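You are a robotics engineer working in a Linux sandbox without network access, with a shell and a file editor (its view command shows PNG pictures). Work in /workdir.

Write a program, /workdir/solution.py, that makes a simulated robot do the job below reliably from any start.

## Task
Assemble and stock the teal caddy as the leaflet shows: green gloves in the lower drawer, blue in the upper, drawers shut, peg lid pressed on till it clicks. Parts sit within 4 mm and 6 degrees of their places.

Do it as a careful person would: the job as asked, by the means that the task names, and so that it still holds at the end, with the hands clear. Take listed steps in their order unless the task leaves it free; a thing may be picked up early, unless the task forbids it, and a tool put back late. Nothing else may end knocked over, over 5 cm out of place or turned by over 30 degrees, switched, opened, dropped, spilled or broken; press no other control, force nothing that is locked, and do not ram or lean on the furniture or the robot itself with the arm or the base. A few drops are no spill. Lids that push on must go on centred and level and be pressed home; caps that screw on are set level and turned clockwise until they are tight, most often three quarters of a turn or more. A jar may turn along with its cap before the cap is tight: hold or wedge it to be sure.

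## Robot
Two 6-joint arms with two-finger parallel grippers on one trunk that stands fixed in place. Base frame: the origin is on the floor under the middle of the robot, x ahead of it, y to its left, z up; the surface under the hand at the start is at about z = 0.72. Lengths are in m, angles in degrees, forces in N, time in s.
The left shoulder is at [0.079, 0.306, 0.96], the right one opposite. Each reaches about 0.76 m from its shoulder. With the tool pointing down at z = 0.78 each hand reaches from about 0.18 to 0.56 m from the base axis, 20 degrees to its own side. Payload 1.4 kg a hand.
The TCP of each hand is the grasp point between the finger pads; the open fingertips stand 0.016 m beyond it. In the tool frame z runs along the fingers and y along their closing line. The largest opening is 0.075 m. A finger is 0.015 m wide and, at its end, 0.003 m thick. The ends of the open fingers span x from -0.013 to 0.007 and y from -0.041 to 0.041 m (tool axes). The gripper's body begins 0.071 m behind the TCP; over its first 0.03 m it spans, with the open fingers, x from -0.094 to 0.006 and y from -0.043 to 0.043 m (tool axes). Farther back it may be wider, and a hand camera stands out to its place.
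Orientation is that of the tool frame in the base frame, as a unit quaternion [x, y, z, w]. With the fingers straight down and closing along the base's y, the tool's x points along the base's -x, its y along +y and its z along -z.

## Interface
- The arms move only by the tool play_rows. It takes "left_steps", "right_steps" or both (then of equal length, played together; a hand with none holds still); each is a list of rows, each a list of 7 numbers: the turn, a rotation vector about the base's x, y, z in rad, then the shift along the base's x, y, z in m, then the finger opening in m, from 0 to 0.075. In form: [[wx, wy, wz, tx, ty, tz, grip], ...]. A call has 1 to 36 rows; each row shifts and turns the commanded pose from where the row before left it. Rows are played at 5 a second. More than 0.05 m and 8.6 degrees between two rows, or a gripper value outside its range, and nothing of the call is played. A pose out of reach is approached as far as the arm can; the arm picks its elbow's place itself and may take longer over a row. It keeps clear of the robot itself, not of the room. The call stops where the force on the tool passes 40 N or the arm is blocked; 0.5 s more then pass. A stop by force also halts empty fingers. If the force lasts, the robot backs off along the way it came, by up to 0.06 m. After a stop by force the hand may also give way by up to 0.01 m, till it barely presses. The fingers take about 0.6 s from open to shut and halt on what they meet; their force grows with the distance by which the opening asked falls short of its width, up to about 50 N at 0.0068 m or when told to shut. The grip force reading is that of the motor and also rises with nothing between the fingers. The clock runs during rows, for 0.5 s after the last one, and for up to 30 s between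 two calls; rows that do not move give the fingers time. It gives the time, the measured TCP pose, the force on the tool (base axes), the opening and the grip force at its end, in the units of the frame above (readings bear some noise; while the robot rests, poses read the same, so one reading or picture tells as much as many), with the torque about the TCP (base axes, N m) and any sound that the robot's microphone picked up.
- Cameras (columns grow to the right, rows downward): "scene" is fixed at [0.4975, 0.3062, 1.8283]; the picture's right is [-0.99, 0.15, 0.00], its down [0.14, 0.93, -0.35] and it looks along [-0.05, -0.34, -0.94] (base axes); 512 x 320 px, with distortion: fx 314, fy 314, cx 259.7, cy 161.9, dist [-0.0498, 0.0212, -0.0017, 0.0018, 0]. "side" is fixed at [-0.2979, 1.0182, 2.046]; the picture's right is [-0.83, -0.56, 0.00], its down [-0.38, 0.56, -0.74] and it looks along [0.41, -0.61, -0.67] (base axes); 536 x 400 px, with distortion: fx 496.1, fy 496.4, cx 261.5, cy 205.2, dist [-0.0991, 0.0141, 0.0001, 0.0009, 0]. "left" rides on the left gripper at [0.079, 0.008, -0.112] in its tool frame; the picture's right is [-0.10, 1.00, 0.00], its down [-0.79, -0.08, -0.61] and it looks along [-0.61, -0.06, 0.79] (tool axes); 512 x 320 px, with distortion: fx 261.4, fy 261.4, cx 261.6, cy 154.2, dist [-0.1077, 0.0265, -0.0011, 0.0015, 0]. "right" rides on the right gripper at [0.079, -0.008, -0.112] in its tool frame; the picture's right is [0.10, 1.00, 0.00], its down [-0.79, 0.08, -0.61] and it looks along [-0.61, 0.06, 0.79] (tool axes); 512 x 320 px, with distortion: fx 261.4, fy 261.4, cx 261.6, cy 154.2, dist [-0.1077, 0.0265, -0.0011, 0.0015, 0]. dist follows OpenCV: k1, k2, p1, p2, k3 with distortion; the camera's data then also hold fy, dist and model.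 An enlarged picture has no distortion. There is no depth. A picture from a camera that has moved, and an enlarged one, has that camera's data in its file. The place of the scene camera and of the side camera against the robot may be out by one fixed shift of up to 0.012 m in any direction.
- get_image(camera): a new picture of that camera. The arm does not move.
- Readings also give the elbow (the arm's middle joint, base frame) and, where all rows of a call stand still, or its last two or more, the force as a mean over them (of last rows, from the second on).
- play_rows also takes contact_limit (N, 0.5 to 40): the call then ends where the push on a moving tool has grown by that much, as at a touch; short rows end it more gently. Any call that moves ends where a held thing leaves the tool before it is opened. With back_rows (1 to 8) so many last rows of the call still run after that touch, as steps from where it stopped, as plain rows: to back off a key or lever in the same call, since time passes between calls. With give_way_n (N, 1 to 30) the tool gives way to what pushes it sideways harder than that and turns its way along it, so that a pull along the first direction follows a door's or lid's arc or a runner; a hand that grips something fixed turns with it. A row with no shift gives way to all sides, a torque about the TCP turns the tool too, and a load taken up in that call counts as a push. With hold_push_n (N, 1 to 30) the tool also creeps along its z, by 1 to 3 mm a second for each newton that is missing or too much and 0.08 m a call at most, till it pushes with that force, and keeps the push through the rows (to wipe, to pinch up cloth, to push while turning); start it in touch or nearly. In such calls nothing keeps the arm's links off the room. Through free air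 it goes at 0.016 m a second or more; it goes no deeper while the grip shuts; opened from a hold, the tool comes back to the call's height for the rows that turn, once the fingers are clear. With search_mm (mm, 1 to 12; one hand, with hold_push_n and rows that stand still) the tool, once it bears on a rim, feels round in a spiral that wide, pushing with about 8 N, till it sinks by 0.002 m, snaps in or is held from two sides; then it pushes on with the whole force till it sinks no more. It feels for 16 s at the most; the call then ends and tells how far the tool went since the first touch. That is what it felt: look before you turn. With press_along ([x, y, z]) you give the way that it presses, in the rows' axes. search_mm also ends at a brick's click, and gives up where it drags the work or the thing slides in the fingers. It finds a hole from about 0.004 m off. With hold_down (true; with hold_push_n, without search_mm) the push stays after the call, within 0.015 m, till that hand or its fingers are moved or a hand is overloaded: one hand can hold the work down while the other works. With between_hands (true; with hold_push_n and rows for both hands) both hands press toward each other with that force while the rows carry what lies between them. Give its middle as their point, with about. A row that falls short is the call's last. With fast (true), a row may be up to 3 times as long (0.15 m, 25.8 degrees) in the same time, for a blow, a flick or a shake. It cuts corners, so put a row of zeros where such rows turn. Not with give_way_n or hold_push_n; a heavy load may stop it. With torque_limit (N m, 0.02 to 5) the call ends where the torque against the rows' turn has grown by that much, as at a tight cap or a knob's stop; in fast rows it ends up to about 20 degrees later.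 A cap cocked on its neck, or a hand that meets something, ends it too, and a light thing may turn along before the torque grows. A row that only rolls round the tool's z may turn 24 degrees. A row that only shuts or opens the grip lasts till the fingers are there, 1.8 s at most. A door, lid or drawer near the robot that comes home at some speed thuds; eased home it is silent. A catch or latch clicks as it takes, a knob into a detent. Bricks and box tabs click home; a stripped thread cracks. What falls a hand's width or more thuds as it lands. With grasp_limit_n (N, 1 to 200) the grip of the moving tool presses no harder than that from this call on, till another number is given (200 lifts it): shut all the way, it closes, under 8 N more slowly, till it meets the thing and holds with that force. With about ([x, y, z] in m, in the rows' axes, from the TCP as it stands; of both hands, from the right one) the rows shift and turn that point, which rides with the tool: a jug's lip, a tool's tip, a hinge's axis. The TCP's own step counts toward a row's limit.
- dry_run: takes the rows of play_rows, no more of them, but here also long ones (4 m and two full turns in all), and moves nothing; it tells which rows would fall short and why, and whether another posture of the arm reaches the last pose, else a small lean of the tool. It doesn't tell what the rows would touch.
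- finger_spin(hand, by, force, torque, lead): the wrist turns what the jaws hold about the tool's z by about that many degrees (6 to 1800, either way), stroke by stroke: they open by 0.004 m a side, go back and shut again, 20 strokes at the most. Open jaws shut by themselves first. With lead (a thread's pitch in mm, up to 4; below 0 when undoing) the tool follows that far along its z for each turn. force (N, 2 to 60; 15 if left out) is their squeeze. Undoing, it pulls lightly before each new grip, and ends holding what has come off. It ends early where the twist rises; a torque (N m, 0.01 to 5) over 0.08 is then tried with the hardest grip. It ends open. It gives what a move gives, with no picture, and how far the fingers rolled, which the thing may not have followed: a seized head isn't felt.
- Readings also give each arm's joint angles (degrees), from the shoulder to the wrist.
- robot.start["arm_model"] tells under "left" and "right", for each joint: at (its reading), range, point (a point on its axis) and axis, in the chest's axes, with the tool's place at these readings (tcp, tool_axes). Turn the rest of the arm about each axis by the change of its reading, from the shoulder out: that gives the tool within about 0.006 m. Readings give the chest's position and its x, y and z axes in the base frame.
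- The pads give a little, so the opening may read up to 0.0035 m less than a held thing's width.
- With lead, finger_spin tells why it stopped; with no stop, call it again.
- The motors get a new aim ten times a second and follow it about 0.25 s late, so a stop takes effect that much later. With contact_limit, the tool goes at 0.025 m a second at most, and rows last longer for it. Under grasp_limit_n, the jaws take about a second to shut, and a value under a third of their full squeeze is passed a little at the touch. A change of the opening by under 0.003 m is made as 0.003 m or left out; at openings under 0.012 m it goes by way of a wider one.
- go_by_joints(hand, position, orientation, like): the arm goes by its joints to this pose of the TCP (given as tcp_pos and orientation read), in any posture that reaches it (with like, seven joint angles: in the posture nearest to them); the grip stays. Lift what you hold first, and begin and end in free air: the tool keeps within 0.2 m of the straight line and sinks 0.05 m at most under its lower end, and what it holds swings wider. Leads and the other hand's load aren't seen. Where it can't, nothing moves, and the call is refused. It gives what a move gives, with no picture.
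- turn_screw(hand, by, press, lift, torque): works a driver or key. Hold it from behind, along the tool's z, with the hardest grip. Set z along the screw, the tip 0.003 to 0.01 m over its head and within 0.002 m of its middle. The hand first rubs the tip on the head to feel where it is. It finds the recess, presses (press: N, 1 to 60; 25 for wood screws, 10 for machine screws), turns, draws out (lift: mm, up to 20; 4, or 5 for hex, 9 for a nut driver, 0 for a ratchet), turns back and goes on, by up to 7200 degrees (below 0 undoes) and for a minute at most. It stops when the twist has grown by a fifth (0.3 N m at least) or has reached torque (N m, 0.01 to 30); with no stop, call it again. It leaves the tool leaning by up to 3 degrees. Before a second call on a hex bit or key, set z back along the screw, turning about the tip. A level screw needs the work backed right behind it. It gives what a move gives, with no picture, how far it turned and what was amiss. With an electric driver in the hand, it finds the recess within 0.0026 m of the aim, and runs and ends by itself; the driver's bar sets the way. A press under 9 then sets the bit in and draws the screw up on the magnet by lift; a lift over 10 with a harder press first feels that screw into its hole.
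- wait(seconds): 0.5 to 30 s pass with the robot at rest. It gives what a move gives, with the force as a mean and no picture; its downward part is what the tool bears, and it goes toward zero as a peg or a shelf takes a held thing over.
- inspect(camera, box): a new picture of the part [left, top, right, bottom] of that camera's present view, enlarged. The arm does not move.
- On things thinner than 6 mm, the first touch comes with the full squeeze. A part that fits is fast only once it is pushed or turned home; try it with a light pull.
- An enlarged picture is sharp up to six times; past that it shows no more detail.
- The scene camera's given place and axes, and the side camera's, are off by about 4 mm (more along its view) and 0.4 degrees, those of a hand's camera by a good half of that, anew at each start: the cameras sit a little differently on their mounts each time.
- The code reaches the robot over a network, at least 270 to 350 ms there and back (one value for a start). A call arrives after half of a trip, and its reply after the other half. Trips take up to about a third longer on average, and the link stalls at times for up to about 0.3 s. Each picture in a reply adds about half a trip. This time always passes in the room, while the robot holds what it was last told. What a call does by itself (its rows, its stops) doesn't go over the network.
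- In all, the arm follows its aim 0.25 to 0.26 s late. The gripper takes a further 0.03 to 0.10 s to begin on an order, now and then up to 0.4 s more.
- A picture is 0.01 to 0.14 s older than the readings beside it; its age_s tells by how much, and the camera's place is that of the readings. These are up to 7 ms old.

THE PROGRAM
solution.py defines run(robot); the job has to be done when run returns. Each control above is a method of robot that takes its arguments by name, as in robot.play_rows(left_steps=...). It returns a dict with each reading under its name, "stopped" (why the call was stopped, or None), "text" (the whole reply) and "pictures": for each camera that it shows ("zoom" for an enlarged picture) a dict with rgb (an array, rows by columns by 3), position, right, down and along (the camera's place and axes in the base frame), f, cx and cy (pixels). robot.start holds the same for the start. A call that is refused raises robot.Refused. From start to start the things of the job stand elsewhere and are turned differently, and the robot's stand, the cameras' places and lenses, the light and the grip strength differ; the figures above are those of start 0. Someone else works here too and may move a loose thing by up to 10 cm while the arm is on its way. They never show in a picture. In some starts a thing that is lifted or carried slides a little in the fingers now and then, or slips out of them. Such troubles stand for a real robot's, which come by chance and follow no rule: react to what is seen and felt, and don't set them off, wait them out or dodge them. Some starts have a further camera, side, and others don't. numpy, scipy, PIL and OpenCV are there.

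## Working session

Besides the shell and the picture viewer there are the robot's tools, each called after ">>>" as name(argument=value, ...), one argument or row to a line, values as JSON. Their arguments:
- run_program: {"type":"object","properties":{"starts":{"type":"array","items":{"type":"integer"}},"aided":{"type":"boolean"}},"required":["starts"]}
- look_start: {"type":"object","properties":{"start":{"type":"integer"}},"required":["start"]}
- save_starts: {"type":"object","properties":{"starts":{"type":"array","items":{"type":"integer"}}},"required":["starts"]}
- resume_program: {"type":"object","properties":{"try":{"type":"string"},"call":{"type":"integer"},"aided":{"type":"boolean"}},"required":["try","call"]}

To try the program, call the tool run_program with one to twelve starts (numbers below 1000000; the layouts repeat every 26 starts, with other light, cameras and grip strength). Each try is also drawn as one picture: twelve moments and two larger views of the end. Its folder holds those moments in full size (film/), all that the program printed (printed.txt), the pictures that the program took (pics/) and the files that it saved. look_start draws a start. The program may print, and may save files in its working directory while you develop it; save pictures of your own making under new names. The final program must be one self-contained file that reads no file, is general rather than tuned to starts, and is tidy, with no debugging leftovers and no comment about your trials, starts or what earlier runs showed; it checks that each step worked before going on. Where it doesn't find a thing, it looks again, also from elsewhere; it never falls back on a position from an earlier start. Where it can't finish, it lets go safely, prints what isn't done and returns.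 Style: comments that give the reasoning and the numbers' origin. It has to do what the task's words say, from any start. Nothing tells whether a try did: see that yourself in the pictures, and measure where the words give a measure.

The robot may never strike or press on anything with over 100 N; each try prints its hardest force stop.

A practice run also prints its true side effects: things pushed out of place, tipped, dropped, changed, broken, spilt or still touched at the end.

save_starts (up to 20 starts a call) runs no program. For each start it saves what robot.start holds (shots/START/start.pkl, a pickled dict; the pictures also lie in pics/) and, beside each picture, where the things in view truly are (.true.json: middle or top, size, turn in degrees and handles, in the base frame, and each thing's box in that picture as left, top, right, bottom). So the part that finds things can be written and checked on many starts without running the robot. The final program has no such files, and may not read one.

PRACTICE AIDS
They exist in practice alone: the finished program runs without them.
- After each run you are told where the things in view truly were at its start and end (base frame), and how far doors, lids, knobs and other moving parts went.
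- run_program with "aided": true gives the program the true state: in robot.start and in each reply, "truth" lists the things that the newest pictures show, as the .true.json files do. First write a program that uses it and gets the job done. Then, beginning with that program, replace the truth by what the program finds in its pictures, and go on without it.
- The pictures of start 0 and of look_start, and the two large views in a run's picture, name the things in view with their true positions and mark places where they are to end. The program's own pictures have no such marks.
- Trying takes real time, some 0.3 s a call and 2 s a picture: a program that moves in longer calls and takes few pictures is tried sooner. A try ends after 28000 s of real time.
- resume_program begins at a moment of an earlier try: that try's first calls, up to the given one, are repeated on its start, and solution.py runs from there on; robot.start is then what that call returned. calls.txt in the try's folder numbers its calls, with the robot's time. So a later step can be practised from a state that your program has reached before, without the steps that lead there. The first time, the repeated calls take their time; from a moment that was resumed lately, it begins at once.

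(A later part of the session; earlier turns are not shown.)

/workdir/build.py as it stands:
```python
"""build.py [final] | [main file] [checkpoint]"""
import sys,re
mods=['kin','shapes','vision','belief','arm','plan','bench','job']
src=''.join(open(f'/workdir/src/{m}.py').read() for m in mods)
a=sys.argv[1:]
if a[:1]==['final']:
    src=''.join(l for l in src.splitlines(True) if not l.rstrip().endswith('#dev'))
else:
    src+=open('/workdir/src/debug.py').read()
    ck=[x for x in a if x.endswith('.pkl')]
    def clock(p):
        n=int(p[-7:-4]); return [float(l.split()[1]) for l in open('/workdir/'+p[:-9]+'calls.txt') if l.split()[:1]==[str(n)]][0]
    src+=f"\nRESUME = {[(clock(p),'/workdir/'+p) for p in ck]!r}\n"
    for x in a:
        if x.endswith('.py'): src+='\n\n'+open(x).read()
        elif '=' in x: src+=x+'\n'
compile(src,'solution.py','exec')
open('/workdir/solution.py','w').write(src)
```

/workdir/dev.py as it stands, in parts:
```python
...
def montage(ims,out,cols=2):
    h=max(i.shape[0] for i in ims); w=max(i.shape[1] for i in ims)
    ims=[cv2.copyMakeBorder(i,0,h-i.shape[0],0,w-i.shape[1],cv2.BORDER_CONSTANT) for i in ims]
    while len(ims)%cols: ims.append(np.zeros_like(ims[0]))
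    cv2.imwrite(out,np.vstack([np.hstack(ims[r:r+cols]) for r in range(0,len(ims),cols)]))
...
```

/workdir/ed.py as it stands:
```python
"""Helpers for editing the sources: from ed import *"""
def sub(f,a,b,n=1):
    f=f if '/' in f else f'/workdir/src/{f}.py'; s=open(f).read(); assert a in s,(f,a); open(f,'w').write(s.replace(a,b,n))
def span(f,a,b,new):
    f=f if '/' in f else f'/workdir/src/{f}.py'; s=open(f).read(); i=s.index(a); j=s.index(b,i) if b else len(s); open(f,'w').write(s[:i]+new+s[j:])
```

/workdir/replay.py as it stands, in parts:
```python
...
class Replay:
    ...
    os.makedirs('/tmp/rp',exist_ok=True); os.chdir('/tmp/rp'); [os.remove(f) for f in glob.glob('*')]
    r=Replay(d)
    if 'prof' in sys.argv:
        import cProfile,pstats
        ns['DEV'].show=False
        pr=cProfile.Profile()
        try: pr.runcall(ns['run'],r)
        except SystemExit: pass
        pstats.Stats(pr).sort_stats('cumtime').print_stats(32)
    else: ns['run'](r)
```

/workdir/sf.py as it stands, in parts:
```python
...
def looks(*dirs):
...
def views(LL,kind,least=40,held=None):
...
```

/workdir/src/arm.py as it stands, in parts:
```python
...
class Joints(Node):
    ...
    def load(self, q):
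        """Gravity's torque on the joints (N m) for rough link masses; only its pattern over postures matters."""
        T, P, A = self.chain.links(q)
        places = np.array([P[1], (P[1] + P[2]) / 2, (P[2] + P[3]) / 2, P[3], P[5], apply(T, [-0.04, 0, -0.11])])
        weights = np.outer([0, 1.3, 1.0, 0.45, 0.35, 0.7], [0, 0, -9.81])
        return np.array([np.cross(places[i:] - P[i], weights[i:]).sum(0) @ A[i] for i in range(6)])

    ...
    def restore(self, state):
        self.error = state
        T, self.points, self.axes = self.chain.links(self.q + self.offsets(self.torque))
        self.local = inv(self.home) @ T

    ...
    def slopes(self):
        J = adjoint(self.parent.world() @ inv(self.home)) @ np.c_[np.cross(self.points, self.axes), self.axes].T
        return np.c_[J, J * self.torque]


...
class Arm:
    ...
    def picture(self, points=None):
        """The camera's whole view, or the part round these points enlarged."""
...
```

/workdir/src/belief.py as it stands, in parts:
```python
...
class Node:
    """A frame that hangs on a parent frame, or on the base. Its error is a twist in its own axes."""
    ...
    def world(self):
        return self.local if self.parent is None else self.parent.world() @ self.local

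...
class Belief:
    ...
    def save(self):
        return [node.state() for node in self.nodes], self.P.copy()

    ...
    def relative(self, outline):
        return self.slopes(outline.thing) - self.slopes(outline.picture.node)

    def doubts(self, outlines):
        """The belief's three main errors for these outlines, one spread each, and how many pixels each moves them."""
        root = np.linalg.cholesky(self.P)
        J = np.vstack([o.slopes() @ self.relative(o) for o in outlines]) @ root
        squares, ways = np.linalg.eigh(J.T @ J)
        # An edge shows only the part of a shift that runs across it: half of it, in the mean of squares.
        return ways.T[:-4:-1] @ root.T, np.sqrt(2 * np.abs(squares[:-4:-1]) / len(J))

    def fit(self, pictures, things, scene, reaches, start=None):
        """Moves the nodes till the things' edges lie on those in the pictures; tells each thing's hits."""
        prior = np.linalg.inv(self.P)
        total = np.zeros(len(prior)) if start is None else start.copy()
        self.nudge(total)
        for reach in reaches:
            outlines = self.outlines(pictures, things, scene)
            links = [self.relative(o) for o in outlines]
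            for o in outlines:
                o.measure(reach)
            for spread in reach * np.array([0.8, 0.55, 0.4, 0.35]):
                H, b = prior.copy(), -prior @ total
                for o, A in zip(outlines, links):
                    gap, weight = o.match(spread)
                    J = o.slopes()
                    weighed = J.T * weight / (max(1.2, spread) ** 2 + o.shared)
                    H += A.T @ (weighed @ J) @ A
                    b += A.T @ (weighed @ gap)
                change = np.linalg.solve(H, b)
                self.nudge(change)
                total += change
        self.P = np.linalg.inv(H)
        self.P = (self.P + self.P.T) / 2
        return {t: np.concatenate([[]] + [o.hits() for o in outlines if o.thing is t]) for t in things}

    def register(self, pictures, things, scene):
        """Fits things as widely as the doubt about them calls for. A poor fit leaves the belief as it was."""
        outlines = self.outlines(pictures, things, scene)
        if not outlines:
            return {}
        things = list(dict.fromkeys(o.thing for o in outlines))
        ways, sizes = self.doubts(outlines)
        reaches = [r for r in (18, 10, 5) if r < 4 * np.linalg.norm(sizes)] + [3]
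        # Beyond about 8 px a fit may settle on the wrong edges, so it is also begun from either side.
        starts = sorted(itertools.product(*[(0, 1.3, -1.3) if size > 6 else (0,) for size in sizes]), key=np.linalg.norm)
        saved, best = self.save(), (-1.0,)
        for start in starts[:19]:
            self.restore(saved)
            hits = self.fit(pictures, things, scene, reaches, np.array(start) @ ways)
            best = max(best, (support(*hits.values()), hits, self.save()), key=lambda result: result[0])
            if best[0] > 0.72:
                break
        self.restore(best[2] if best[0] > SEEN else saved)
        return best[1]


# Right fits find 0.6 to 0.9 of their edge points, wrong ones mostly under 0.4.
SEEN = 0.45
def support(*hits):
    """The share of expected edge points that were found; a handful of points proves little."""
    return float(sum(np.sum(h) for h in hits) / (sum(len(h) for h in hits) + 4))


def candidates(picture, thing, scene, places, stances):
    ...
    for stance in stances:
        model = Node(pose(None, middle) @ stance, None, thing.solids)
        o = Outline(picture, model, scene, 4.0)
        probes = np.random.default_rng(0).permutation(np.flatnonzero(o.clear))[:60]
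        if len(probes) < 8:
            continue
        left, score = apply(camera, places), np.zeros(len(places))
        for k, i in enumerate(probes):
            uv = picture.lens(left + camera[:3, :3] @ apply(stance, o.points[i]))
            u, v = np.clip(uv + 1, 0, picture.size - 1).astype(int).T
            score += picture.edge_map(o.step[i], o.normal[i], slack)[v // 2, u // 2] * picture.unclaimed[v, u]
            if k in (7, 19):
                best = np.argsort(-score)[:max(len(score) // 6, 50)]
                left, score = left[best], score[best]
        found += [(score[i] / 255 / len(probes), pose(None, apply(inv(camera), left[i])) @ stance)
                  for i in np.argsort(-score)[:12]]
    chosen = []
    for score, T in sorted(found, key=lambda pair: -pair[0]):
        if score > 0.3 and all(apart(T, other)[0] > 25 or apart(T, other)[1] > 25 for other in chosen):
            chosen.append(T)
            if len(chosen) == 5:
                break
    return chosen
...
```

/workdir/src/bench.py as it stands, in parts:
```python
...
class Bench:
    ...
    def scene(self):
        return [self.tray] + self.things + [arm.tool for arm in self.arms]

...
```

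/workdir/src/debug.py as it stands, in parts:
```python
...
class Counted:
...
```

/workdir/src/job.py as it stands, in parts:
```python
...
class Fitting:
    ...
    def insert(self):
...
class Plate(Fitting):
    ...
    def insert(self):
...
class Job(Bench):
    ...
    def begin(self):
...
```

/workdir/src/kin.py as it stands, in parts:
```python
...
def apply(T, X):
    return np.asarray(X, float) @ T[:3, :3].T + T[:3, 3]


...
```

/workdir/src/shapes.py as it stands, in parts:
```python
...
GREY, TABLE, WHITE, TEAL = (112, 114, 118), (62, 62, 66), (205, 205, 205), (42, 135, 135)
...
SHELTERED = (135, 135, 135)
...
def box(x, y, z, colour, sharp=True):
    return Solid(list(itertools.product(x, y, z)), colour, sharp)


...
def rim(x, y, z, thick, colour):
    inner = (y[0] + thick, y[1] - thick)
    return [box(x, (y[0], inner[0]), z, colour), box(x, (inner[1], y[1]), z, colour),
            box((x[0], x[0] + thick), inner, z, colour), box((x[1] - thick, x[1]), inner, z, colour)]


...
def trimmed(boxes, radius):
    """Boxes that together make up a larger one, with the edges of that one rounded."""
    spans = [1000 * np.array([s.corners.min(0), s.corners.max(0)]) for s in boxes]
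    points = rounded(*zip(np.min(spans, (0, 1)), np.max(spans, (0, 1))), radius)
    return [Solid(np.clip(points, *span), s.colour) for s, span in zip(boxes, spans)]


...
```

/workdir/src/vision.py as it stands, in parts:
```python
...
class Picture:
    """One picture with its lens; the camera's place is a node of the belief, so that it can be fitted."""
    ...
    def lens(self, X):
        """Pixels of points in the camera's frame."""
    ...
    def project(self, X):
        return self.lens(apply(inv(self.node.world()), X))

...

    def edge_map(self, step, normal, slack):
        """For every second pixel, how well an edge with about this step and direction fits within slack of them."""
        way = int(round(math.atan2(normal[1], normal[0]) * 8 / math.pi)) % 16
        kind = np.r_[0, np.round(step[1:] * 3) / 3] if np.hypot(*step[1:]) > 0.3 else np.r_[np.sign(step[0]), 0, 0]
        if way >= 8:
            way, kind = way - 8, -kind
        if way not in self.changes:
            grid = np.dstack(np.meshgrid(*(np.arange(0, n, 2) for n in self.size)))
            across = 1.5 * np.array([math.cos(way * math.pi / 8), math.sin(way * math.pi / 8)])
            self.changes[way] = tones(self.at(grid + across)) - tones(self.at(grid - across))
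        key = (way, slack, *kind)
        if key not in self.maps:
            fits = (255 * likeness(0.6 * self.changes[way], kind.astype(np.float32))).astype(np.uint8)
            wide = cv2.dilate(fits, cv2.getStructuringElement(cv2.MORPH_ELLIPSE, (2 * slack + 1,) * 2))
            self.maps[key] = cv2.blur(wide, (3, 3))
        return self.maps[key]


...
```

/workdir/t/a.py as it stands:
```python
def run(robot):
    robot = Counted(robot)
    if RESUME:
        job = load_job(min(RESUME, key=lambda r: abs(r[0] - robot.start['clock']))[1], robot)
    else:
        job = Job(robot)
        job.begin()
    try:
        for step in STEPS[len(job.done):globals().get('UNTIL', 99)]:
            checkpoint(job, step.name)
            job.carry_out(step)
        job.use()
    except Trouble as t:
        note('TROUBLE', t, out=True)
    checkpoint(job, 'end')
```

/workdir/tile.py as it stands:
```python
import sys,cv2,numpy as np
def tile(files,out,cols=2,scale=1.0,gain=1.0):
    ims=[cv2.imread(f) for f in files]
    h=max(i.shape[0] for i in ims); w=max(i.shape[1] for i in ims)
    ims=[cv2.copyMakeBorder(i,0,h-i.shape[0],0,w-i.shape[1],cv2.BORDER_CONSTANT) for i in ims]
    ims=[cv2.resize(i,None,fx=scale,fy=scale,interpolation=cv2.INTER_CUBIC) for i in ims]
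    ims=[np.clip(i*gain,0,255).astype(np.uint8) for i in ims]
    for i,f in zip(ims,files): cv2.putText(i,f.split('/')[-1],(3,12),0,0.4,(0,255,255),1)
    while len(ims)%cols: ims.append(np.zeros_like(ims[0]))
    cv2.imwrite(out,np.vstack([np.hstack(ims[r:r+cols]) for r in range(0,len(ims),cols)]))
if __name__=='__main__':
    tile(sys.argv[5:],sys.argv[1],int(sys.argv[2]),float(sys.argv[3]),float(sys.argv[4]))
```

```bash
cd /workdir; python3 - <<'E'
from ed import *
span('belief','    def doubts(self, outlines):','    def fit(self, pictures','''    def doubts(self, outlines):
        """The belief's six main errors for these outlines, one spread each, and how many pixels each moves them."""
        root = np.linalg.cholesky(self.P)
        J = np.vstack([o.slopes() @ self.relative(o) for o in outlines]) @ root
        squares, ways = np.linalg.eigh(J.T @ J)
        # An edge shows only the part of a shift that runs across it: half of it, in the mean of squares.
        return ways.T[:-7:-1] @ root.T, np.sqrt(2 * np.abs(squares[:-7:-1]) / len(J)) + 1e-3

    def guesses(self, outlines, ways, sizes):
        """Draws many mixes of these errors, and gives a few different ones with which the outlines lie best on edges."""
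        rng = np.random.default_rng(0)
        twists = {o: ways @ self.relative(o).T for o in outlines}
        probes = [(o, i) for o in outlines for i in np.flatnonzero(o.clear)]
        probes = [probes[k] for k in rng.permutation(len(probes))[:160]]
        mixes = 1.4 * rng.normal(size=(8000, len(sizes)))
        for slack in 3, 2, 1:
            score = -0.4 * (mixes ** 2).sum(1)
            for k, (o, i) in enumerate(probes):
                X = apply(o.thing.world(), o.points[i])
                uv = o.picture.project(X + mixes @ (twists[o][:, :3] + np.cross(twists[o][:, 3:], X)))
                score += o.picture.edge_marks(uv, o.step[i], o.normal[i], slack)
                if k in (39, 79, len(probes) - 1):
                    kept = np.argsort(-score)[:len(score) // 3]
                    mixes, score = mixes[kept], score[kept]
            peaks = []
            while len(mixes) and len(peaks) < 4 * slack:
                peaks.append(mixes[0])
                mixes = mixes[np.linalg.norm((mixes - mixes[0]) * sizes, axis=1) > 5]
            mixes = np.repeat(peaks, 200, 0) + rng.normal(size=(200 * len(peaks), len(sizes))) * np.minimum(slack / sizes, 0.7)
        return np.array(peaks) @ ways

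''')
span('belief','    def register(self, pictures','# Right fits find','''    def register(self, pictures, things, scene):
        """Fits things as widely as the doubt about them calls for. A poor fit leaves the belief as it was."""
        outlines = self.outlines(pictures, things, scene)
        if not outlines:
            return {}
        things = list(dict.fromkeys(o.thing for o in outlines))
        ways, sizes = self.doubts(outlines)
        saved = self.save()
        best = self.fit(pictures, things, scene, [r for r in (10, 5) if r < 4 * np.linalg.norm(sizes)] + [3]), self.save()
        # From more than a few pixels off a fit may settle on the wrong edges.
        if sizes[0] > 3 and support(*best[0].values()) < 0.75:
            self.restore(saved)
            for start in self.guesses(outlines, ways, sizes):
                hits = self.fit(pictures, things, scene, (6, 4, 3), start)
                if support(*hits.values()) > support(*best[0].values()) + 0.02:
                    best = hits, self.save()
                self.restore(saved)
        self.restore(best[1] if support(*best[0].values()) > SEEN else saved)
        return best[0]


''')
sub('belief','''            uv = picture.lens(left + camera[:3, :3] @ apply(stance, o.points[i]))
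            u, v = np.clip(uv + 1, 0, picture.size - 1).astype(int).T
            score += picture.edge_map(o.step[i], o.normal[i], slack)[v // 2, u // 2] * picture.unclaimed[v, u]
''','''            uv = picture.lens(left + camera[:3, :3] @ apply(stance, o.points[i]))
            score += picture.edge_marks(uv, o.step[i], o.normal[i], slack)
''')
sub('belief','score[i] / 255 / len(probes)','score[i] / len(probes)')
sub('vision','''    def edge_map(self, step, normal, slack):
        """For every second pixel, how well an edge with about this step and direction fits within slack of them."""
''','''    def edge_marks(self, uv, step, normal, slack):
        """How well an edge with about this step and direction fits near these pixels, within slack times two."""
''')
sub('vision','''        return self.maps[key]
''','''        u, v = np.clip(uv + 1, 0, self.size - 1).astype(int).T
        return self.maps[key][v // 2, u // 2] * self.unclaimed[v, u] / 255
''')
E
cat > /tmp/cal.py <<'E'
def run(robot):
    robot = Counted(robot); job = Job(robot); job.begin(); print('cpu', time.process_time())
E
python3 build.py /tmp/cal.py; for s in 110 104; do python3 replay.py runs/028_start$s; grep look /tmp/rp/log.txt | cut -c1-230; done
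```

```text
cpu 34.498940525
[9] look left hand:0.70/125 caddy:0.79/218 red:0.73/11 green:0.91/40 blue:0.83/35 tape:0.92/49 drawer:0.90/45 drawer:0.83/22 lid:0.74/34 long:0.55/16 short:0.83/20 short:0.82/20 short:0.83/19
[11] look left hand:0.61/167 caddy:0.76/222 red:0.76/26 yellow:0.72/19 purple:0.79/30 drawer:0.93/76 pink:0.75/29 drawer:0.81/28 lid:0.73/11 brown:0.84/37 long:0.34/10 short:0.74/17 short:0.80/16 short:0.75/12
[13] look left hand:0.71/169 caddy:0.73/183 drawer:0.82/74 drawer:0.77/60
[15] look left hand:0.72/137 caddy:0.67/221 red:0.83/30 green:0.93/55 blue:0.92/63 tape:0.92/46 drawer:0.71/30 drawer:0.49/46 lid:0.75/43 brown:0.73/20 long:0.61/17 short:0.82/18 short:0.83/19 short:0.83/19
[18] look right hand:0.69/126 caddy:0.80/223 red:0.78/48 yellow:0.76/33 purple:0.81/76 tape:0.76/20 drawer:0.75/16 pink:0.75/70 drawer:0.69/11 lid:0.80/16 brown:0.82/58 long:0.75/24 short:0.80/19 short:0.83/19 short:0.84/21
[20] look right hand:0.82/126 caddy:0.86/276 green:0.76/33 blue:0.80/33 tape:0.83/63 lid:0.43/30 long:0.89/32 short:0.84/23 short:0.84/21 short:0.73/11
[22] look right hand:0.67/174 caddy:0.82/174 red:0.78/36 pink:0.65/64 lid:0.67/39 long:0.83/31
[24] look right hand:0.79/125 caddy:0.81/239 red:0.90/58 yellow:0.64/10 tape:0.93/62 drawer:0.81/23 pink:0.74/62 drawer:0.60/32 lid:0.61/30 short:0.85/23 short:0.86/25 short:0.85/23
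cpu 34.759203937
[11] look left hand:0.71/122 caddy:0.74/251 drawer:0.88/57 green:0.91/39 drawer:0.88/33 blue:0.86/37 tape:0.91/39 lid:0.76/25 long:0.76/20 short:0.83/20 short:0.76/13 short:0.84/21
[13] look left hand:0.79/124 caddy:0.84/229 drawer:0.90/84 red:0.80/31 yellow:0.78/19 drawer:0.81/31 purple:0.83/25 brown:0.66/40 pink:0.84/37 short:0.82/18 short:0.81/17 short:0.82/18
[15] look left hand:0.69/171 caddy:0.65/207 drawer:0.82/73 drawer:0.63/61
[17] look left hand:0.76/122 caddy:0.72/260 drawer:0.67/37 red:0.83/19 green:0.91/41 drawer:0.59/63 blue:0.91/42 tape:0.90/37 lid:0.83/31 long:0.79/19 short:0.84/21 short:0.85/22 short:0.85/23
[20] look right hand:0.71/122 caddy:0.87/263 drawer:0.69/14 red:0.77/50 drawer:0.63/11 lid:0.89/40 pink:0.85/74 long:0.87/26 short:0.84/21 short:0.85/22 short:0.84/21
[22] look right hand:0.81/122 caddy:0.89/275 green:0.86/34 drawer:0.30/11 blue:0.79/32 tape:0.86/63 lid:0.71/60 long:0.89/31 short:0.85/23 short:0.74/12 short:0.85/22
[24] look right hand:0.62/169 caddy:0.91/176 red:0.75/37 lid:0.76/36 pink:0.64/66 long:0.88/30
[26] look right hand:0.80/122 caddy:0.84/233 drawer:0.83/21 red:0.93/58 yellow:0.75/16 drawer:0.66/29 tape:0.87/56 lid:0.64/30 pink:0.73/71 short:0.85/23 short:0.85/23 short:0.86/25
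```

```bash
cd /workdir; python3 - <<'E'
from ed import *
sub('/workdir/replay.py',"""    r=Replay(d)
""","""    r=Replay(d)
    skip=[int(a) for a in sys.argv[2:] if a.isdigit()]
    if skip:
        while r.rec[0][0]<=skip[0]:
            rec=r.rec.pop(0)
            if rec[1]=='play_rows': r.last=rec
        if skip[1:]: r.rec=[x for x in r.rec if x[0]<=skip[1]]
""")
E
ls runs/028_start100/*.pkl; python3 build.py t/a.py runs/028_start104/ck193.pkl; python3 replay.py runs/028_start104 193 240;  grep -E ' at |look left' /tmp/rp/log.txt | sed -E 's/  +/ /g' | cut -c1-230
```

```text
runs/028_start100/ck024.pkl
runs/028_start100/ck072.pkl
runs/028_start100/ck119.pkl
runs/028_start100/ck142.pkl
runs/028_start100/ck175.pkl
runs/028_start100/ck221.pkl
runs/028_start100/ck293.pkl
runs/028_start100/ck350.pkl
runs/028_start100/ck437.pkl
runs/028_start100/ck524.pkl
runs/028_start100/looks.pkl
runs/028_start100/replies.pkl
[193] plan the lower drawer left 1.16 turn 0.00 last 0.00 at [-96. 0. 29.] azimuth 0 tilt 25
[199] look left hand:0.80/160 caddy:0.73/187 drawer:0.87/59 drawer:0.75/96
[201] look left hand:0.81/161 caddy:0.81/124 drawer:0.69/43 drawer:0.77/99 blue:0.41/20
[206] look left hand:0.83/136 caddy:0.82/293 red:0.80/30 green:0.89/64 drawer:0.71/95 blue:0.89/98 tape:0.82/76 lid:0.75/48 brown:0.51/13 short:0.69/9 short:0.89/31 drawer:0.84/162
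[206] at [-161.91 3.13 19.03 0.27 5.51 -0.12] in hand [-1.61 -0.08 -0.42 0.13 0.07 -0.2 ] off [11 3 1] tilt 6
[209] look left hand:0.82/138 caddy:0.81/235 red:0.80/27 green:0.72/40 drawer:0.80/61 blue:0.86/123 tape:0.88/90 lid:0.76/47 short:0.86/29 drawer:0.81/180
[209] at [-157.47 2.95 -0.16 0.09 4.3 0.51] in hand [-1.46 -0.16 -0.7 0.08 0.02 -0.21] off [11 4 1] tilt 5
[212] look left hand:0.82/134 caddy:0.83/211 red:0.83/28 green:0.70/31 drawer:0.78/63 blue:0.82/132 tape:0.91/100 lid:0.74/44 short:0.86/30 drawer:0.84/175
[212] at [-152.97 0.02 -0.39 0.15 3.59 -0.28] in hand [-1.35 -0.24 -0.8 0.01 0.08 -0.21] off [11 4 2] tilt 4
[215] look left hand:0.83/137 caddy:0.84/207 red:0.81/28 green:0.73/28 drawer:0.78/67 blue:0.81/133 tape:0.93/110 lid:0.71/44 short:0.86/30 drawer:0.86/181
[215] at [-151.68 -0.85 0.34 -0.23 3.22 0.01] in hand [-1.51 -0.31 -0.73 -0.07 0.06 -0.21] off [10 4 1] tilt 3
[218] look left hand:0.82/136 caddy:0.84/228 red:0.84/27 green:0.70/26 drawer:0.82/61 blue:0.85/130 tape:0.94/106 lid:0.80/47 short:0.88/35 drawer:0.81/174
[218] at [-148.19 -1.92 -0.19 0.17 4.35 -0.3 ] in hand [-1.33 -0.36 -0.8 -0.12 0.02 -0.21] off [11 4 1] tilt 5
[221] look left hand:0.82/137 caddy:0.82/230 red:0.84/30 green:0.69/32 drawer:0.78/62 blue:0.85/124 tape:0.95/102 lid:0.69/47 short:0.85/29 drawer:0.85/178
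[221] at [-155.33 -0.35 -0.01 0.03 4.29 -0.12] in hand [-1.92 -0.42 -0.51 -0.15 0.06 -0.22] off [11 3 1] tilt 5
[224] look left hand:0.82/137 caddy:0.82/222 red:0.82/30 green:0.67/32 drawer:0.77/65 blue:0.87/124 tape:0.95/104 lid:0.75/44 short:0.87/30 drawer:0.84/179
[224] at [-154.24 -0.18 0.74 0.21 3.71 -0.25] in hand [-1.61 -0.47 -0.82 -0.19 0.12 -0.22] off [11 4 1] tilt 4
[227] look left hand:0.81/137 caddy:0.82/225 red:0.85/29 green:0.68/23 drawer:0.85/64 blue:0.86/129 tape:0.94/104 lid:0.79/49 short:0.87/33 drawer:0.81/178
[227] at [-150.75 -3.3 -0.28 0.41 4.63 -0.96] in hand [-1.38 -0.51 -0.91 -0.22 0.09 -0.2 ] off [11 4 1] tilt 5
[230] look left hand:0.82/137 caddy:0.81/244 red:0.83/27 green:0.82/28 drawer:0.80/67 blue:0.88/120 tape:0.95/95 lid:0.71/48 short:0.85/29 drawer:0.85/176
[230] at [-155.1 2.62 0.35 -0.04 4.11 0.4 ] in hand [-1.96 -0.56 -0.2 -0.25 -0.04 -0.21] off [10 4 1] tilt 4
[233] look left hand:0.82/138 caddy:0.81/221 red:0.81/29 green:0.69/23 drawer:0.80/63 blue:0.87/123 tape:0.96/110 lid:0.77/44 short:0.86/31 drawer:0.85/178
[233] at [-151.59 -3.31 2.9 -0.32 3.18 -0.44] in hand [-1.68 -0.6 -0.57 -0.28 0.03 -0.19] off [10 4 1] tilt 4
[236] look left hand:0.82/136 caddy:0.81/224 red:0.82/28 green:0.81/23 drawer:0.78/62 blue:0.88/122 tape:0.95/104 lid:0.82/46 short:0.86/30 drawer:0.85/178
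[236] at [-152.6 -0.71 1.75 0.21 3.6 -0.13] in hand [-1.62 -0.64 -0.66 -0.29 0.08 -0.17] off [10 5 2] tilt 4
[239] look left hand:0.83/136 caddy:0.83/235 red:0.82/26 green:0.80/16 drawer:0.85/66 blue:0.85/129 tape:0.94/107 lid:0.78/49 short:0.88/36 drawer:0.79/173
[239] at [-147.96 -1.72 -0.24 0.57 4.24 -0.14] in hand [-1.27 -0.66 -0.85 -0.3 0.07 -0.14] off [10 4 2] tilt 4
```

```bash
cd /workdir; ls runs | tr '\n' ' '; for r in $(grep -l "done the lower drawer" runs/*/log.txt); do echo $r; awk '/plan the lower drawer/{p=1} /done the lower drawer/{print; p=0} p' $r | grep -E ' at |tcp|done' | sed -E 's/  +/ /g' | cut -c1-170 | tail -32; done | head -80
```

```text
003_start2 004_start0 004_start3 005_start10 006_start12 007_start12 008_start12 008_start14 008_start21 009_start14 009_start21 010_start0 010_start10 010_start19 010_start2 010_start3 010_start7 011_start12 012_start12 013_start12 014_start12 015_start12 016_start10 016_start12 016_start21 017_start12 018_start10 018_start12 018_start14 018_start21 019_start21 020_start21 021_start21 022_start21 023_start21 024_start21 025_start21 026_start0 026_start2 026_start6 026_start7 027_start100 027_start101 027_start102 027_start103 027_start104 027_start105 027_start106 027_start109 027_start110 027_start114 027_start117 027_start122 028_start100 028_start104 028_start106 028_start110 runs/020_start21/log.txt
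[143] plan the lower drawer left 0.24 turn 0.00 last [0. 0. 0.] at [-96. 0. 32.] azimuth 0.00 tilt 10.00
[144] r tcp [ 199.95 -447.26 960.06] lag [-0.45 2.04 -0.05] F [0.6, 0.2, 0.3] op 13.00 
[145] l tcp [472.42 199.66 801.91] lag [-0.26 1.29 0.37] F [-0.8, 0.7, 0.9] op 27.00 
[147] l tcp [474.38 198.02 777.38] lag [ 1.27 -0.93 1.26] F [-1.0, 0.5, 0.7] op 27.00 
[149] l tcp [472.23 198.53 757.12] lag [-1.06 -0.14 0.95] F [-1.1, 0.0, 1.0] op 27.00 
[150] l tcp [472.12 199.42 756.73] lag [-0.1 0.9 -0.4] F [-0.3, 0.2, 0.8] op 9.40 
[151] l tcp [304.94 65.3 796.37] lag [-0.96 0.64 -2.07] F [-0.7, -0.6, 0.4] op 9.40 
[152] at [-160.05 -0.05 21. 0.11 5.13 0.21] in hand [ 1.59 -0. -0.42 0. -0.02 -0.02] [(565, 320, 746, -90.0, 0), (395, 59, 777, -90.0, 5)]
[153] l tcp [304.52 65.91 767.2 ] lag [ 0.29 -0.2 -0.12] F [1.6, -1.6, -0.3] op 9.40 
[154] at [-156.61 0.98 -0.52 0.06 2.52 0.42] in hand [ 1.29 -0.06 -0.83 -0.05 0.35 -0.03] [(565, 320, 746, -90.0, 0), (398, 60, 752, -90.0, 2)]
[155] l tcp [310.55 64.89 767.16] lag [ 0.76 -1.77 0.16] F [0.1, 0.5, -1.2] op 9.40 
[156] at [-151.18 -3.83 0.74 -0.05 2.17 -0.23] in hand [ 1.25 -0.09 -0.76 -0.08 0.33 -0.04] [(565, 320, 746, -90.0, 0), (403, 57, 753, -90.0, 2)]
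[157] l tcp [308.48 68.85 765.06] lag [-1.39 1.59 -1.95] F [0.9, -0.6, -0.1] op 9.40 
[158] at [-152.84 1.68 -2.37 0.23 2.49 -0.46] in hand [ 1.04 -0.12 -0.67 -0.11 0.36 -0.05] [(565, 320, 746, -90.0, 0), (401, 62, 750, -90.0, 2)]
[159] l tcp [310.12 64.62 768.53] lag [ 0.56 -1.46 1.76] F [-2.2, 1.8, 0.3] op 9.40 
[160] at [-149.45 -0.23 2.97 -0.29 1.95 0.08] in hand [ 1.03 -0.15 -0.69 -0.09 0.34 -0.08] [(565, 320, 746, -90.0, 0), (404, 60, 755, -90.0, 2)]
[161] l tcp [308.69 67.35 766.51] lag [-0.44 1.09 -0.34] F [0.8, -0.3, -0.8] op 9.40 
[162] at [-151.08 2.31 0.86 -0.05 2.1 0.07] in hand [ 0.96 -0.16 -0.78 -0.11 0.47 -0.08] [(565, 320, 746, -90.0, 0), (402, 62, 753, -90.0, 2)]
[163] l tcp [322. 65.59 767.87] lag [ 0.16 -0.08 1.2 ] F [-1.0, 0.8, -1.3] op 9.40 
[164] at [-138.58 -1.37 3.45 -0.2 1.57 -0.23] in hand [ 1.1 -0.18 -0.6 -0.12 0.33 -0.1 ] [(565, 320, 746, -90.0, 0), (414, 59, 754, -90.0, 2)]
[165] l tcp [354.48 67.21 760.63] lag [0.86 1.53 0.2 ] F [-2.8, 1.5, -0.2] op 9.40 
[166] at [-104.1 1.15 1.98 -0.03 -0.34 -0.05] in hand [ 1.15 -0.21 -0.54 -0.14 0.29 -0.12] [(565, 320, 746, -90.0, 0), (448, 61, 750, -90.0, 0)]
[167] l tcp [403.23 66.76 760.48] lag [-0.23 0.78 0.05] F [-0.8, 1.4, -0.9] op 9.40 
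[168] at [-56.17 1.13 2.07 0.01 -0.37 0.16] in hand [ 1.12 -0.23 -0.59 -0.16 0.35 -0.13] [(565, 320, 746, -90.0, 0), (497, 61, 750, -89.0, 0)]
[169] l tcp [449.48 67.23 760.94] lag [0.11 1.09 0.6 ] F [-1.7, 1.7, 0.0] op 9.40 
[170] at [-9.33 1.71 3.19 -0.16 -0.59 0.22] in hand [ 2.14 -0.22 -1.08 -0.16 0.13 -0.14] [(565, 320, 746, -90.0, 0), (543, 62, 751, -89.0, 0)]
[171] l tcp [459.71 66.19 761.66] lag [-0.73 0.37 0.68] F [-6.0, 2.6, 0.8] op 9.40 
[172] at [ 2.16 1.18 1.65 0.04 -0.44 0.27] in hand [ 3.81 -0.24 -2.49 -0.16 -0.08 -0.14] [(565, 320, 746, -90.0, 0), (553, 61, 751, -89.0, 0)]
[173] l tcp [460.08 65.75 762.07] lag [-0.23 -0.03 1.08] F [-1.3, 0.8, 0.0] op 16.20 
[174] l tcp [446.19 65.75 787.55] lag [ 0.85 -0.06 0.46] F [1.7, -0.9, -0.2] op 16.20 
[175] done the lower drawer [ 1.12 0.1 0.89 -0.11 -0.5 0.03]
```

```bash
cd /workdir; python3 tile.py v/a1.png 1 1.0 1.2 /tmp/rp/o215_left.jpg /tmp/rp/o218_left.jpg; cat > /tmp/g2.py <<'E'
import sys; sys.path.insert(0,'/workdir')
from sf import *
ims=[]
for c in 215,218,236,239:
    L=[l for l in looks('028_start104') if l['call']==c][0]
    p=L['pics'][1]; im=cv2.imdecode(p['rgb'],1)[:,:,::-1]
    T=[T for k,T,h in L['things'] if k=='caddy'][0]
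    pic=Picture(dict(p,rgb=im),Node(p['pose'])); u,v=pic.project(apply(T,[(-0.075,0.03,0.025)]))[0].astype(int)
    ims.append(cv2.resize(np.clip(im[max(v-70,0):v+70,max(u-110,0):u+110]*1.6,0,255).astype(np.uint8),None,fx=3.5,fy=3.5,interpolation=cv2.INTER_CUBIC))
montage(ims,'/workdir/v/g1.png',2)
E
python3 /tmp/g2.py
```

```text
(no output)
```

View /workdir/v/a1.png

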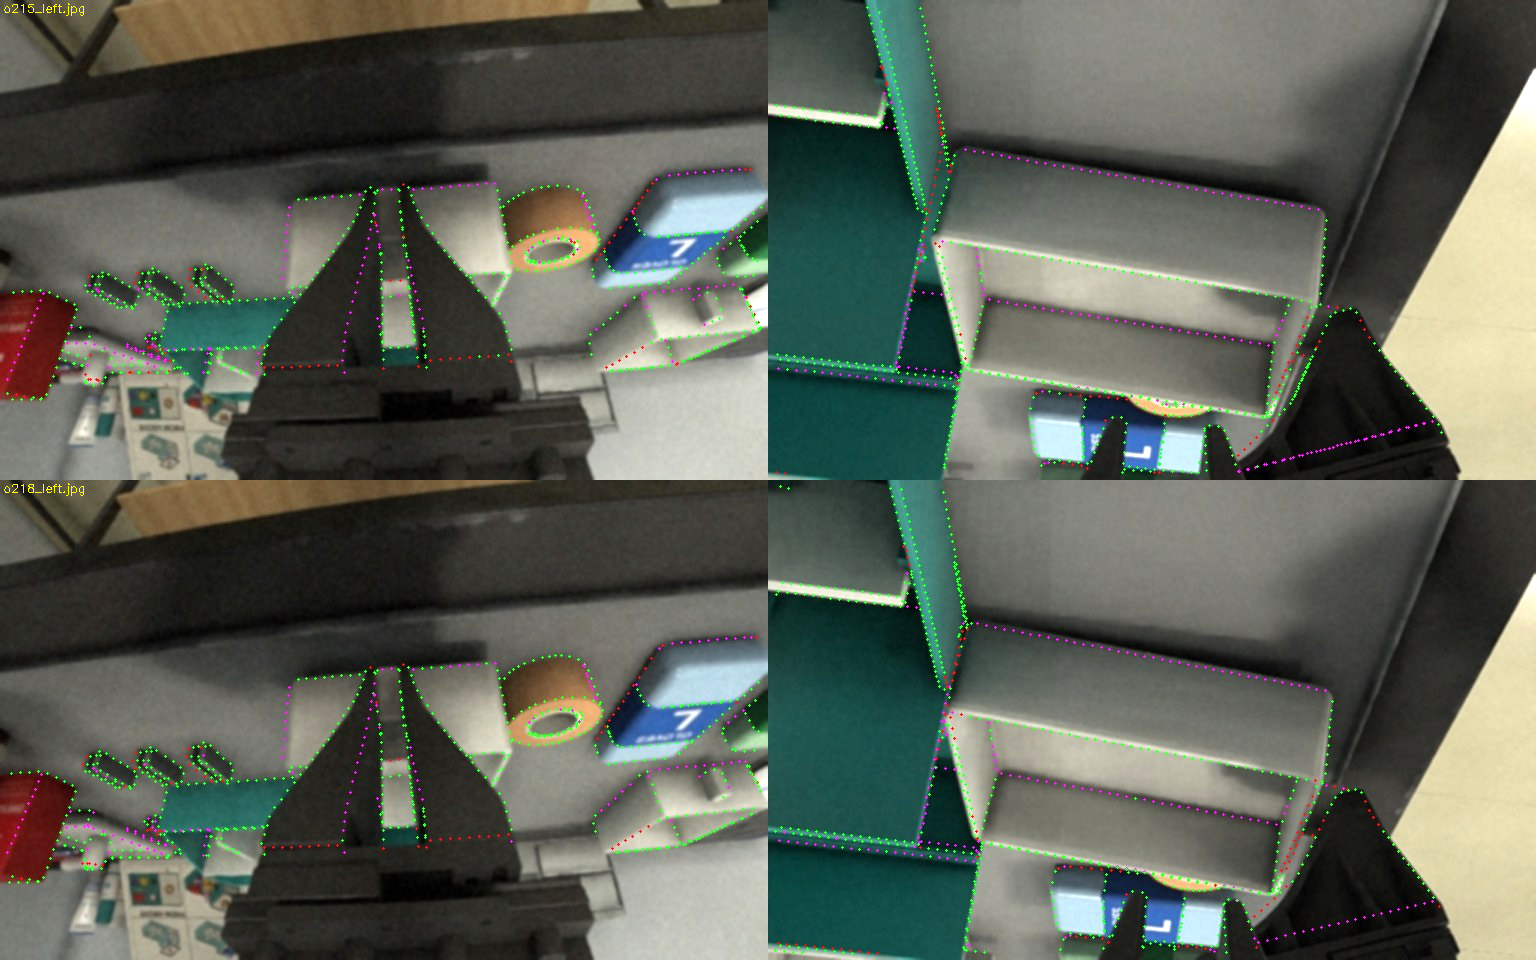

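```bash
cd /workdir; python3 - <<'E'
import json,glob
t=json.load(open(glob.glob('/workdir/shots/0/pics/*scene.true.json')[0]))
for x in (t if isinstance(t,list) else t['things']): print({k:v for k,v in x.items() if k!='box'})
E
cat > /tmp/g3.py <<'E'
import sys; sys.path.insert(0,'/workdir')
from sf import *
LL=looks('028_start104','028_start100')
Vh=views(LL,'drawer',60,True)[::7]; Vs=[v for v in views(LL,'drawer',60,False)][::5]
print(len(Vh),len(Vs))
def shape(H=42.4,W=47.5,L=72.7,t=2.2,r=1.8):
    x,y=(-L,L),(-W,W)
    return (trimmed(rim(x, y, (0, H), t, WHITE), r) + [box((-L+t, L-t), (-W+t, W-t), (0, 3), SHELTERED)] + trimmed([box((-92.5, -71), (-5, 5), (12, 33.5), WHITE)], 1.5))
for H in 41.5,42.4,43.2,44,45:
    a=score(Vh,shape(H=H)); b=score(Vs,shape(H=H)); print(H,round(a[0],3),a[2].mean(0),round(b[0],3),b[2].mean(0))
E
python3 /tmp/g3.py
```

```text
{'name': 'long divider', 'centre': [0.62, -0.26, 0.753], 'size': [0.151, 0.004, 0.058], 'yaw': 0.0, 'tilt': 0, 'foot_top_z': [0.724, 0.782]}
{'name': 'short divider', 'centre': [0.455, -0.12, 0.747], 'size': [0.004, 0.069, 0.046], 'yaw': -90.0, 'tilt': 0, 'foot_top_z': [0.724, 0.77]}
{'name': 'short divider', 'centre': [0.455, -0.162, 0.747], 'size': [0.004, 0.069, 0.046], 'yaw': -90.0, 'tilt': 0, 'foot_top_z': [0.724, 0.77]}
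{'name': 'short divider', 'centre': [0.455, -0.204, 0.747], 'size': [0.004, 0.069, 0.046], 'yaw': -90.0, 'tilt': 0, 'foot_top_z': [0.724, 0.77]}
{'name': 'white drawer', 'centre': [0.615, 0.27, 0.746], 'size': [0.095, 0.166, 0.044], 'yaw': -90.0, 'tilt': 0, 'foot_top_z': [0.724, 0.768]}
{'name': 'white drawer', 'centre': [0.615, 0.143, 0.746], 'size': [0.095, 0.166, 0.044], 'yaw': -90.0, 'tilt': 0, 'foot_top_z': [0.724, 0.768]}
{'name': 'green glove bundle', 'centre': [0.43, 0.275, 0.734], 'size': [0.055, 0.11, 0.02], 'yaw': -90.0, 'tilt': 0, 'foot_top_z': [0.724, 0.744]}
{'name': 'blue glove bundle', 'centre': [0.43, 0.18, 0.734], 'size': [0.055, 0.11, 0.02], 'yaw': -90.0, 'tilt': 0, 'foot_top_z': [0.724, 0.744]}
{'name': 'plaster tape roll', 'centre': [0.405, 0.1, 0.736], 'size': [0.049, 0.049, 0.025], 'yaw': -90.0, 'tilt': 0, 'foot_top_z': [0.724, 0.749]}
{'name': 'pink lotion bottle', 'centre': [0.48, -0.385, 0.78], 'size': [0.038, 0.038, 0.112], 'yaw': -90.0, 'tilt': 0, 'foot_top_z': [0.724, 0.836]}
{'name': 'red dressing carton', 'centre': [0.48, -0.305, 0.764], 'size': [0.056, 0.036, 0.08], 'yaw': -90.0, 'tilt': 0, 'foot_top_z': [0.724, 0.804]}
{'name': 'brown antiseptic bottle', 'centre': [0.395, -0.255, 0.763], 'size': [0.029, 0.029, 0.078], 'yaw': -90.0, 'tilt': 0, 'foot_top_z': [0.724, 0.802]}
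{'name': 'yellow cotton bud tub', 'centre': [0.395, -0.32, 0.764], 'size': [0.039, 0.039, 0.08], 'yaw': -90.0, 'tilt': 0, 'foot_top_z': [0.724, 0.804]}
{'name': 'purple gauze roll', 'centre': [0.395, -0.39, 0.761], 'size': [0.035, 0.035, 0.075], 'yaw': -90.0, 'tilt': 0, 'foot_top_z': [0.724, 0.799]}
{'name': 'peg lid', 'centre': [0.625, -0.36, 0.746], 'size': [0.105, 0.15, 0.045], 'yaw': -90.0, 'tilt': 0, 'foot_top_z': [0.724, 0.769]}
{'name': 'grey parts tray', 'centre': [0.53, -0.055, 0.729], 'size': [0.78, 0.38, 0.018], 'yaw': -90.0, 'tilt': 0, 'foot_top_z': [0.72, 0.738]}
27 10
41.5 0.573 [ 0.08  0.32  1.31  0.06  0.28 -0.08] 0.824 [0.7  0.65 0.49 0.03 0.01 0.  ]
42.4 0.625 [-0.09  0.15  0.87 -0.01  0.46 -0.08] 0.824 [ 0.11  0.33  0.12  0.01  0.04 -0.02]
43.2 0.647 [-0.18 -0.11  0.26 -0.03  0.6  -0.08] 0.811 [-0.43 -0.06 -0.24  0.    0.05 -0.05]
44 0.697 [-0.31 -0.3  -0.22  0.01  0.81 -0.09] 0.78 [-0.88 -0.42 -0.57 -0.02  0.06 -0.12]
45 0.638 [-0.3  -0.28 -0.94 -0.03  0.83 -0.12] 0.647 [-1.16 -0.76 -0.84 -0.07  0.08 -0.23]
```

```bash
cd /workdir; cat > /tmp/g3.py <<'E'
import sys; sys.path.insert(0,'/workdir')
from sf import *
LL=looks('028_start104','028_start100')
Vh=views(LL,'drawer',60,True)[::9]; Vs=[v for v in views(LL+looks('028_start106','028_start110'),'drawer',50,False)][::4]
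print(len(Vh),len(Vs))
def shape(H=44,W=47.5,L=73,t=2.2,r=1.8):
    x,y=(-L,L),(-W,W)
    return (trimmed(rim(x, y, (0, H), t, WHITE), r) + [box((-L+t, L-t), (-W+t, W-t), (0, 3), SHELTERED)] + trimmed([box((-93, -71), (-5, 5), (12, 33.5), WHITE)], 1.5))
def refit(V,s):
    for k in range(2):
        score(V,s); V=[(L,pp,sc,n,n.local,h) for L,pp,sc,n,T,h in V]
    return V
def bias(V):
    out=[]
    for L,pp,sc,n,T,h in V:
        c=apply(n.local,(-0.01,0,0.022)); t=min([t for t in L['truth'] if 'drawer' in t['name']],key=lambda t:np.linalg.norm(c-t['centre']))
        out.append((1000*(c[2]-t['centre'][2]),math.degrees(math.acos(n.local[2,2]))-t['tilt']))
    return np.mean(out,0),np.std(out,0)
Vh=refit(Vh,shape()); print(bias(Vh))
for P in dict(),dict(r=1),dict(r=2.6),dict(t=2.8),dict(t=1.8),dict(W=47),dict(L=72.5),dict(W=47,L=72.5),dict(H=43.4),dict(H=43.4,W=47.2,L=72.7):
    a=score(Vh,shape(**P)); b=score(Vs,shape(**P)); print(P,round(a[0],3),bias(Vh)[0],round(b[0],3),b[2].mean(0),flush=True)
E
python3 /tmp/g3.py
```

```text
21 31
(array([-0.17, -0.17]), array([0.49, 0.33]))
{} 0.743 [-0.14  0.04] 0.767 [-0.85 -0.5  -0.64 -0.01  0.09 -0.03]
{'r': 1} 0.735 [-0.44  0.03] 0.718 [-0.75 -0.52 -0.62 -0.03  0.12 -0.07]
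{'r': 2.6} 0.707 [0.09 0.04] 0.692 [-0.76 -0.4  -0.5  -0.01  0.01 -0.01]
{'t': 2.8} 0.746 [-0.06 -0.04] 0.757 [-0.92 -0.53 -0.63  0.    0.07  0.08]
{'t': 1.8} 0.671 [-0.2  0.1] 0.718 [-0.73 -0.48 -0.56 -0.03  0.03 -0.16]
{'W': 47} 0.737 [-0.19  0.06] 0.781 [-0.91 -0.49 -0.61  0.    0.09  0.11]
{'L': 72.5} 0.738 [ 0.31 -0.06] 0.769 [-0.89 -0.44 -0.64 -0.02  0.07 -0.09]
{'W': 47, 'L': 72.5} 0.746 [ 0.36 -0.03] 0.791 [-0.96 -0.45 -0.61  0.    0.07  0.03]
{'H': 43.4} 0.707 [0.12 0.01] 0.789 [-0.59 -0.21 -0.39  0.    0.09  0.03]
{'H': 43.4, 'W': 47.2, 'L': 72.7} 0.695 [ 0.42 -0.06] 0.808 [-0.65 -0.17 -0.38  0.01  0.08  0.07]
```

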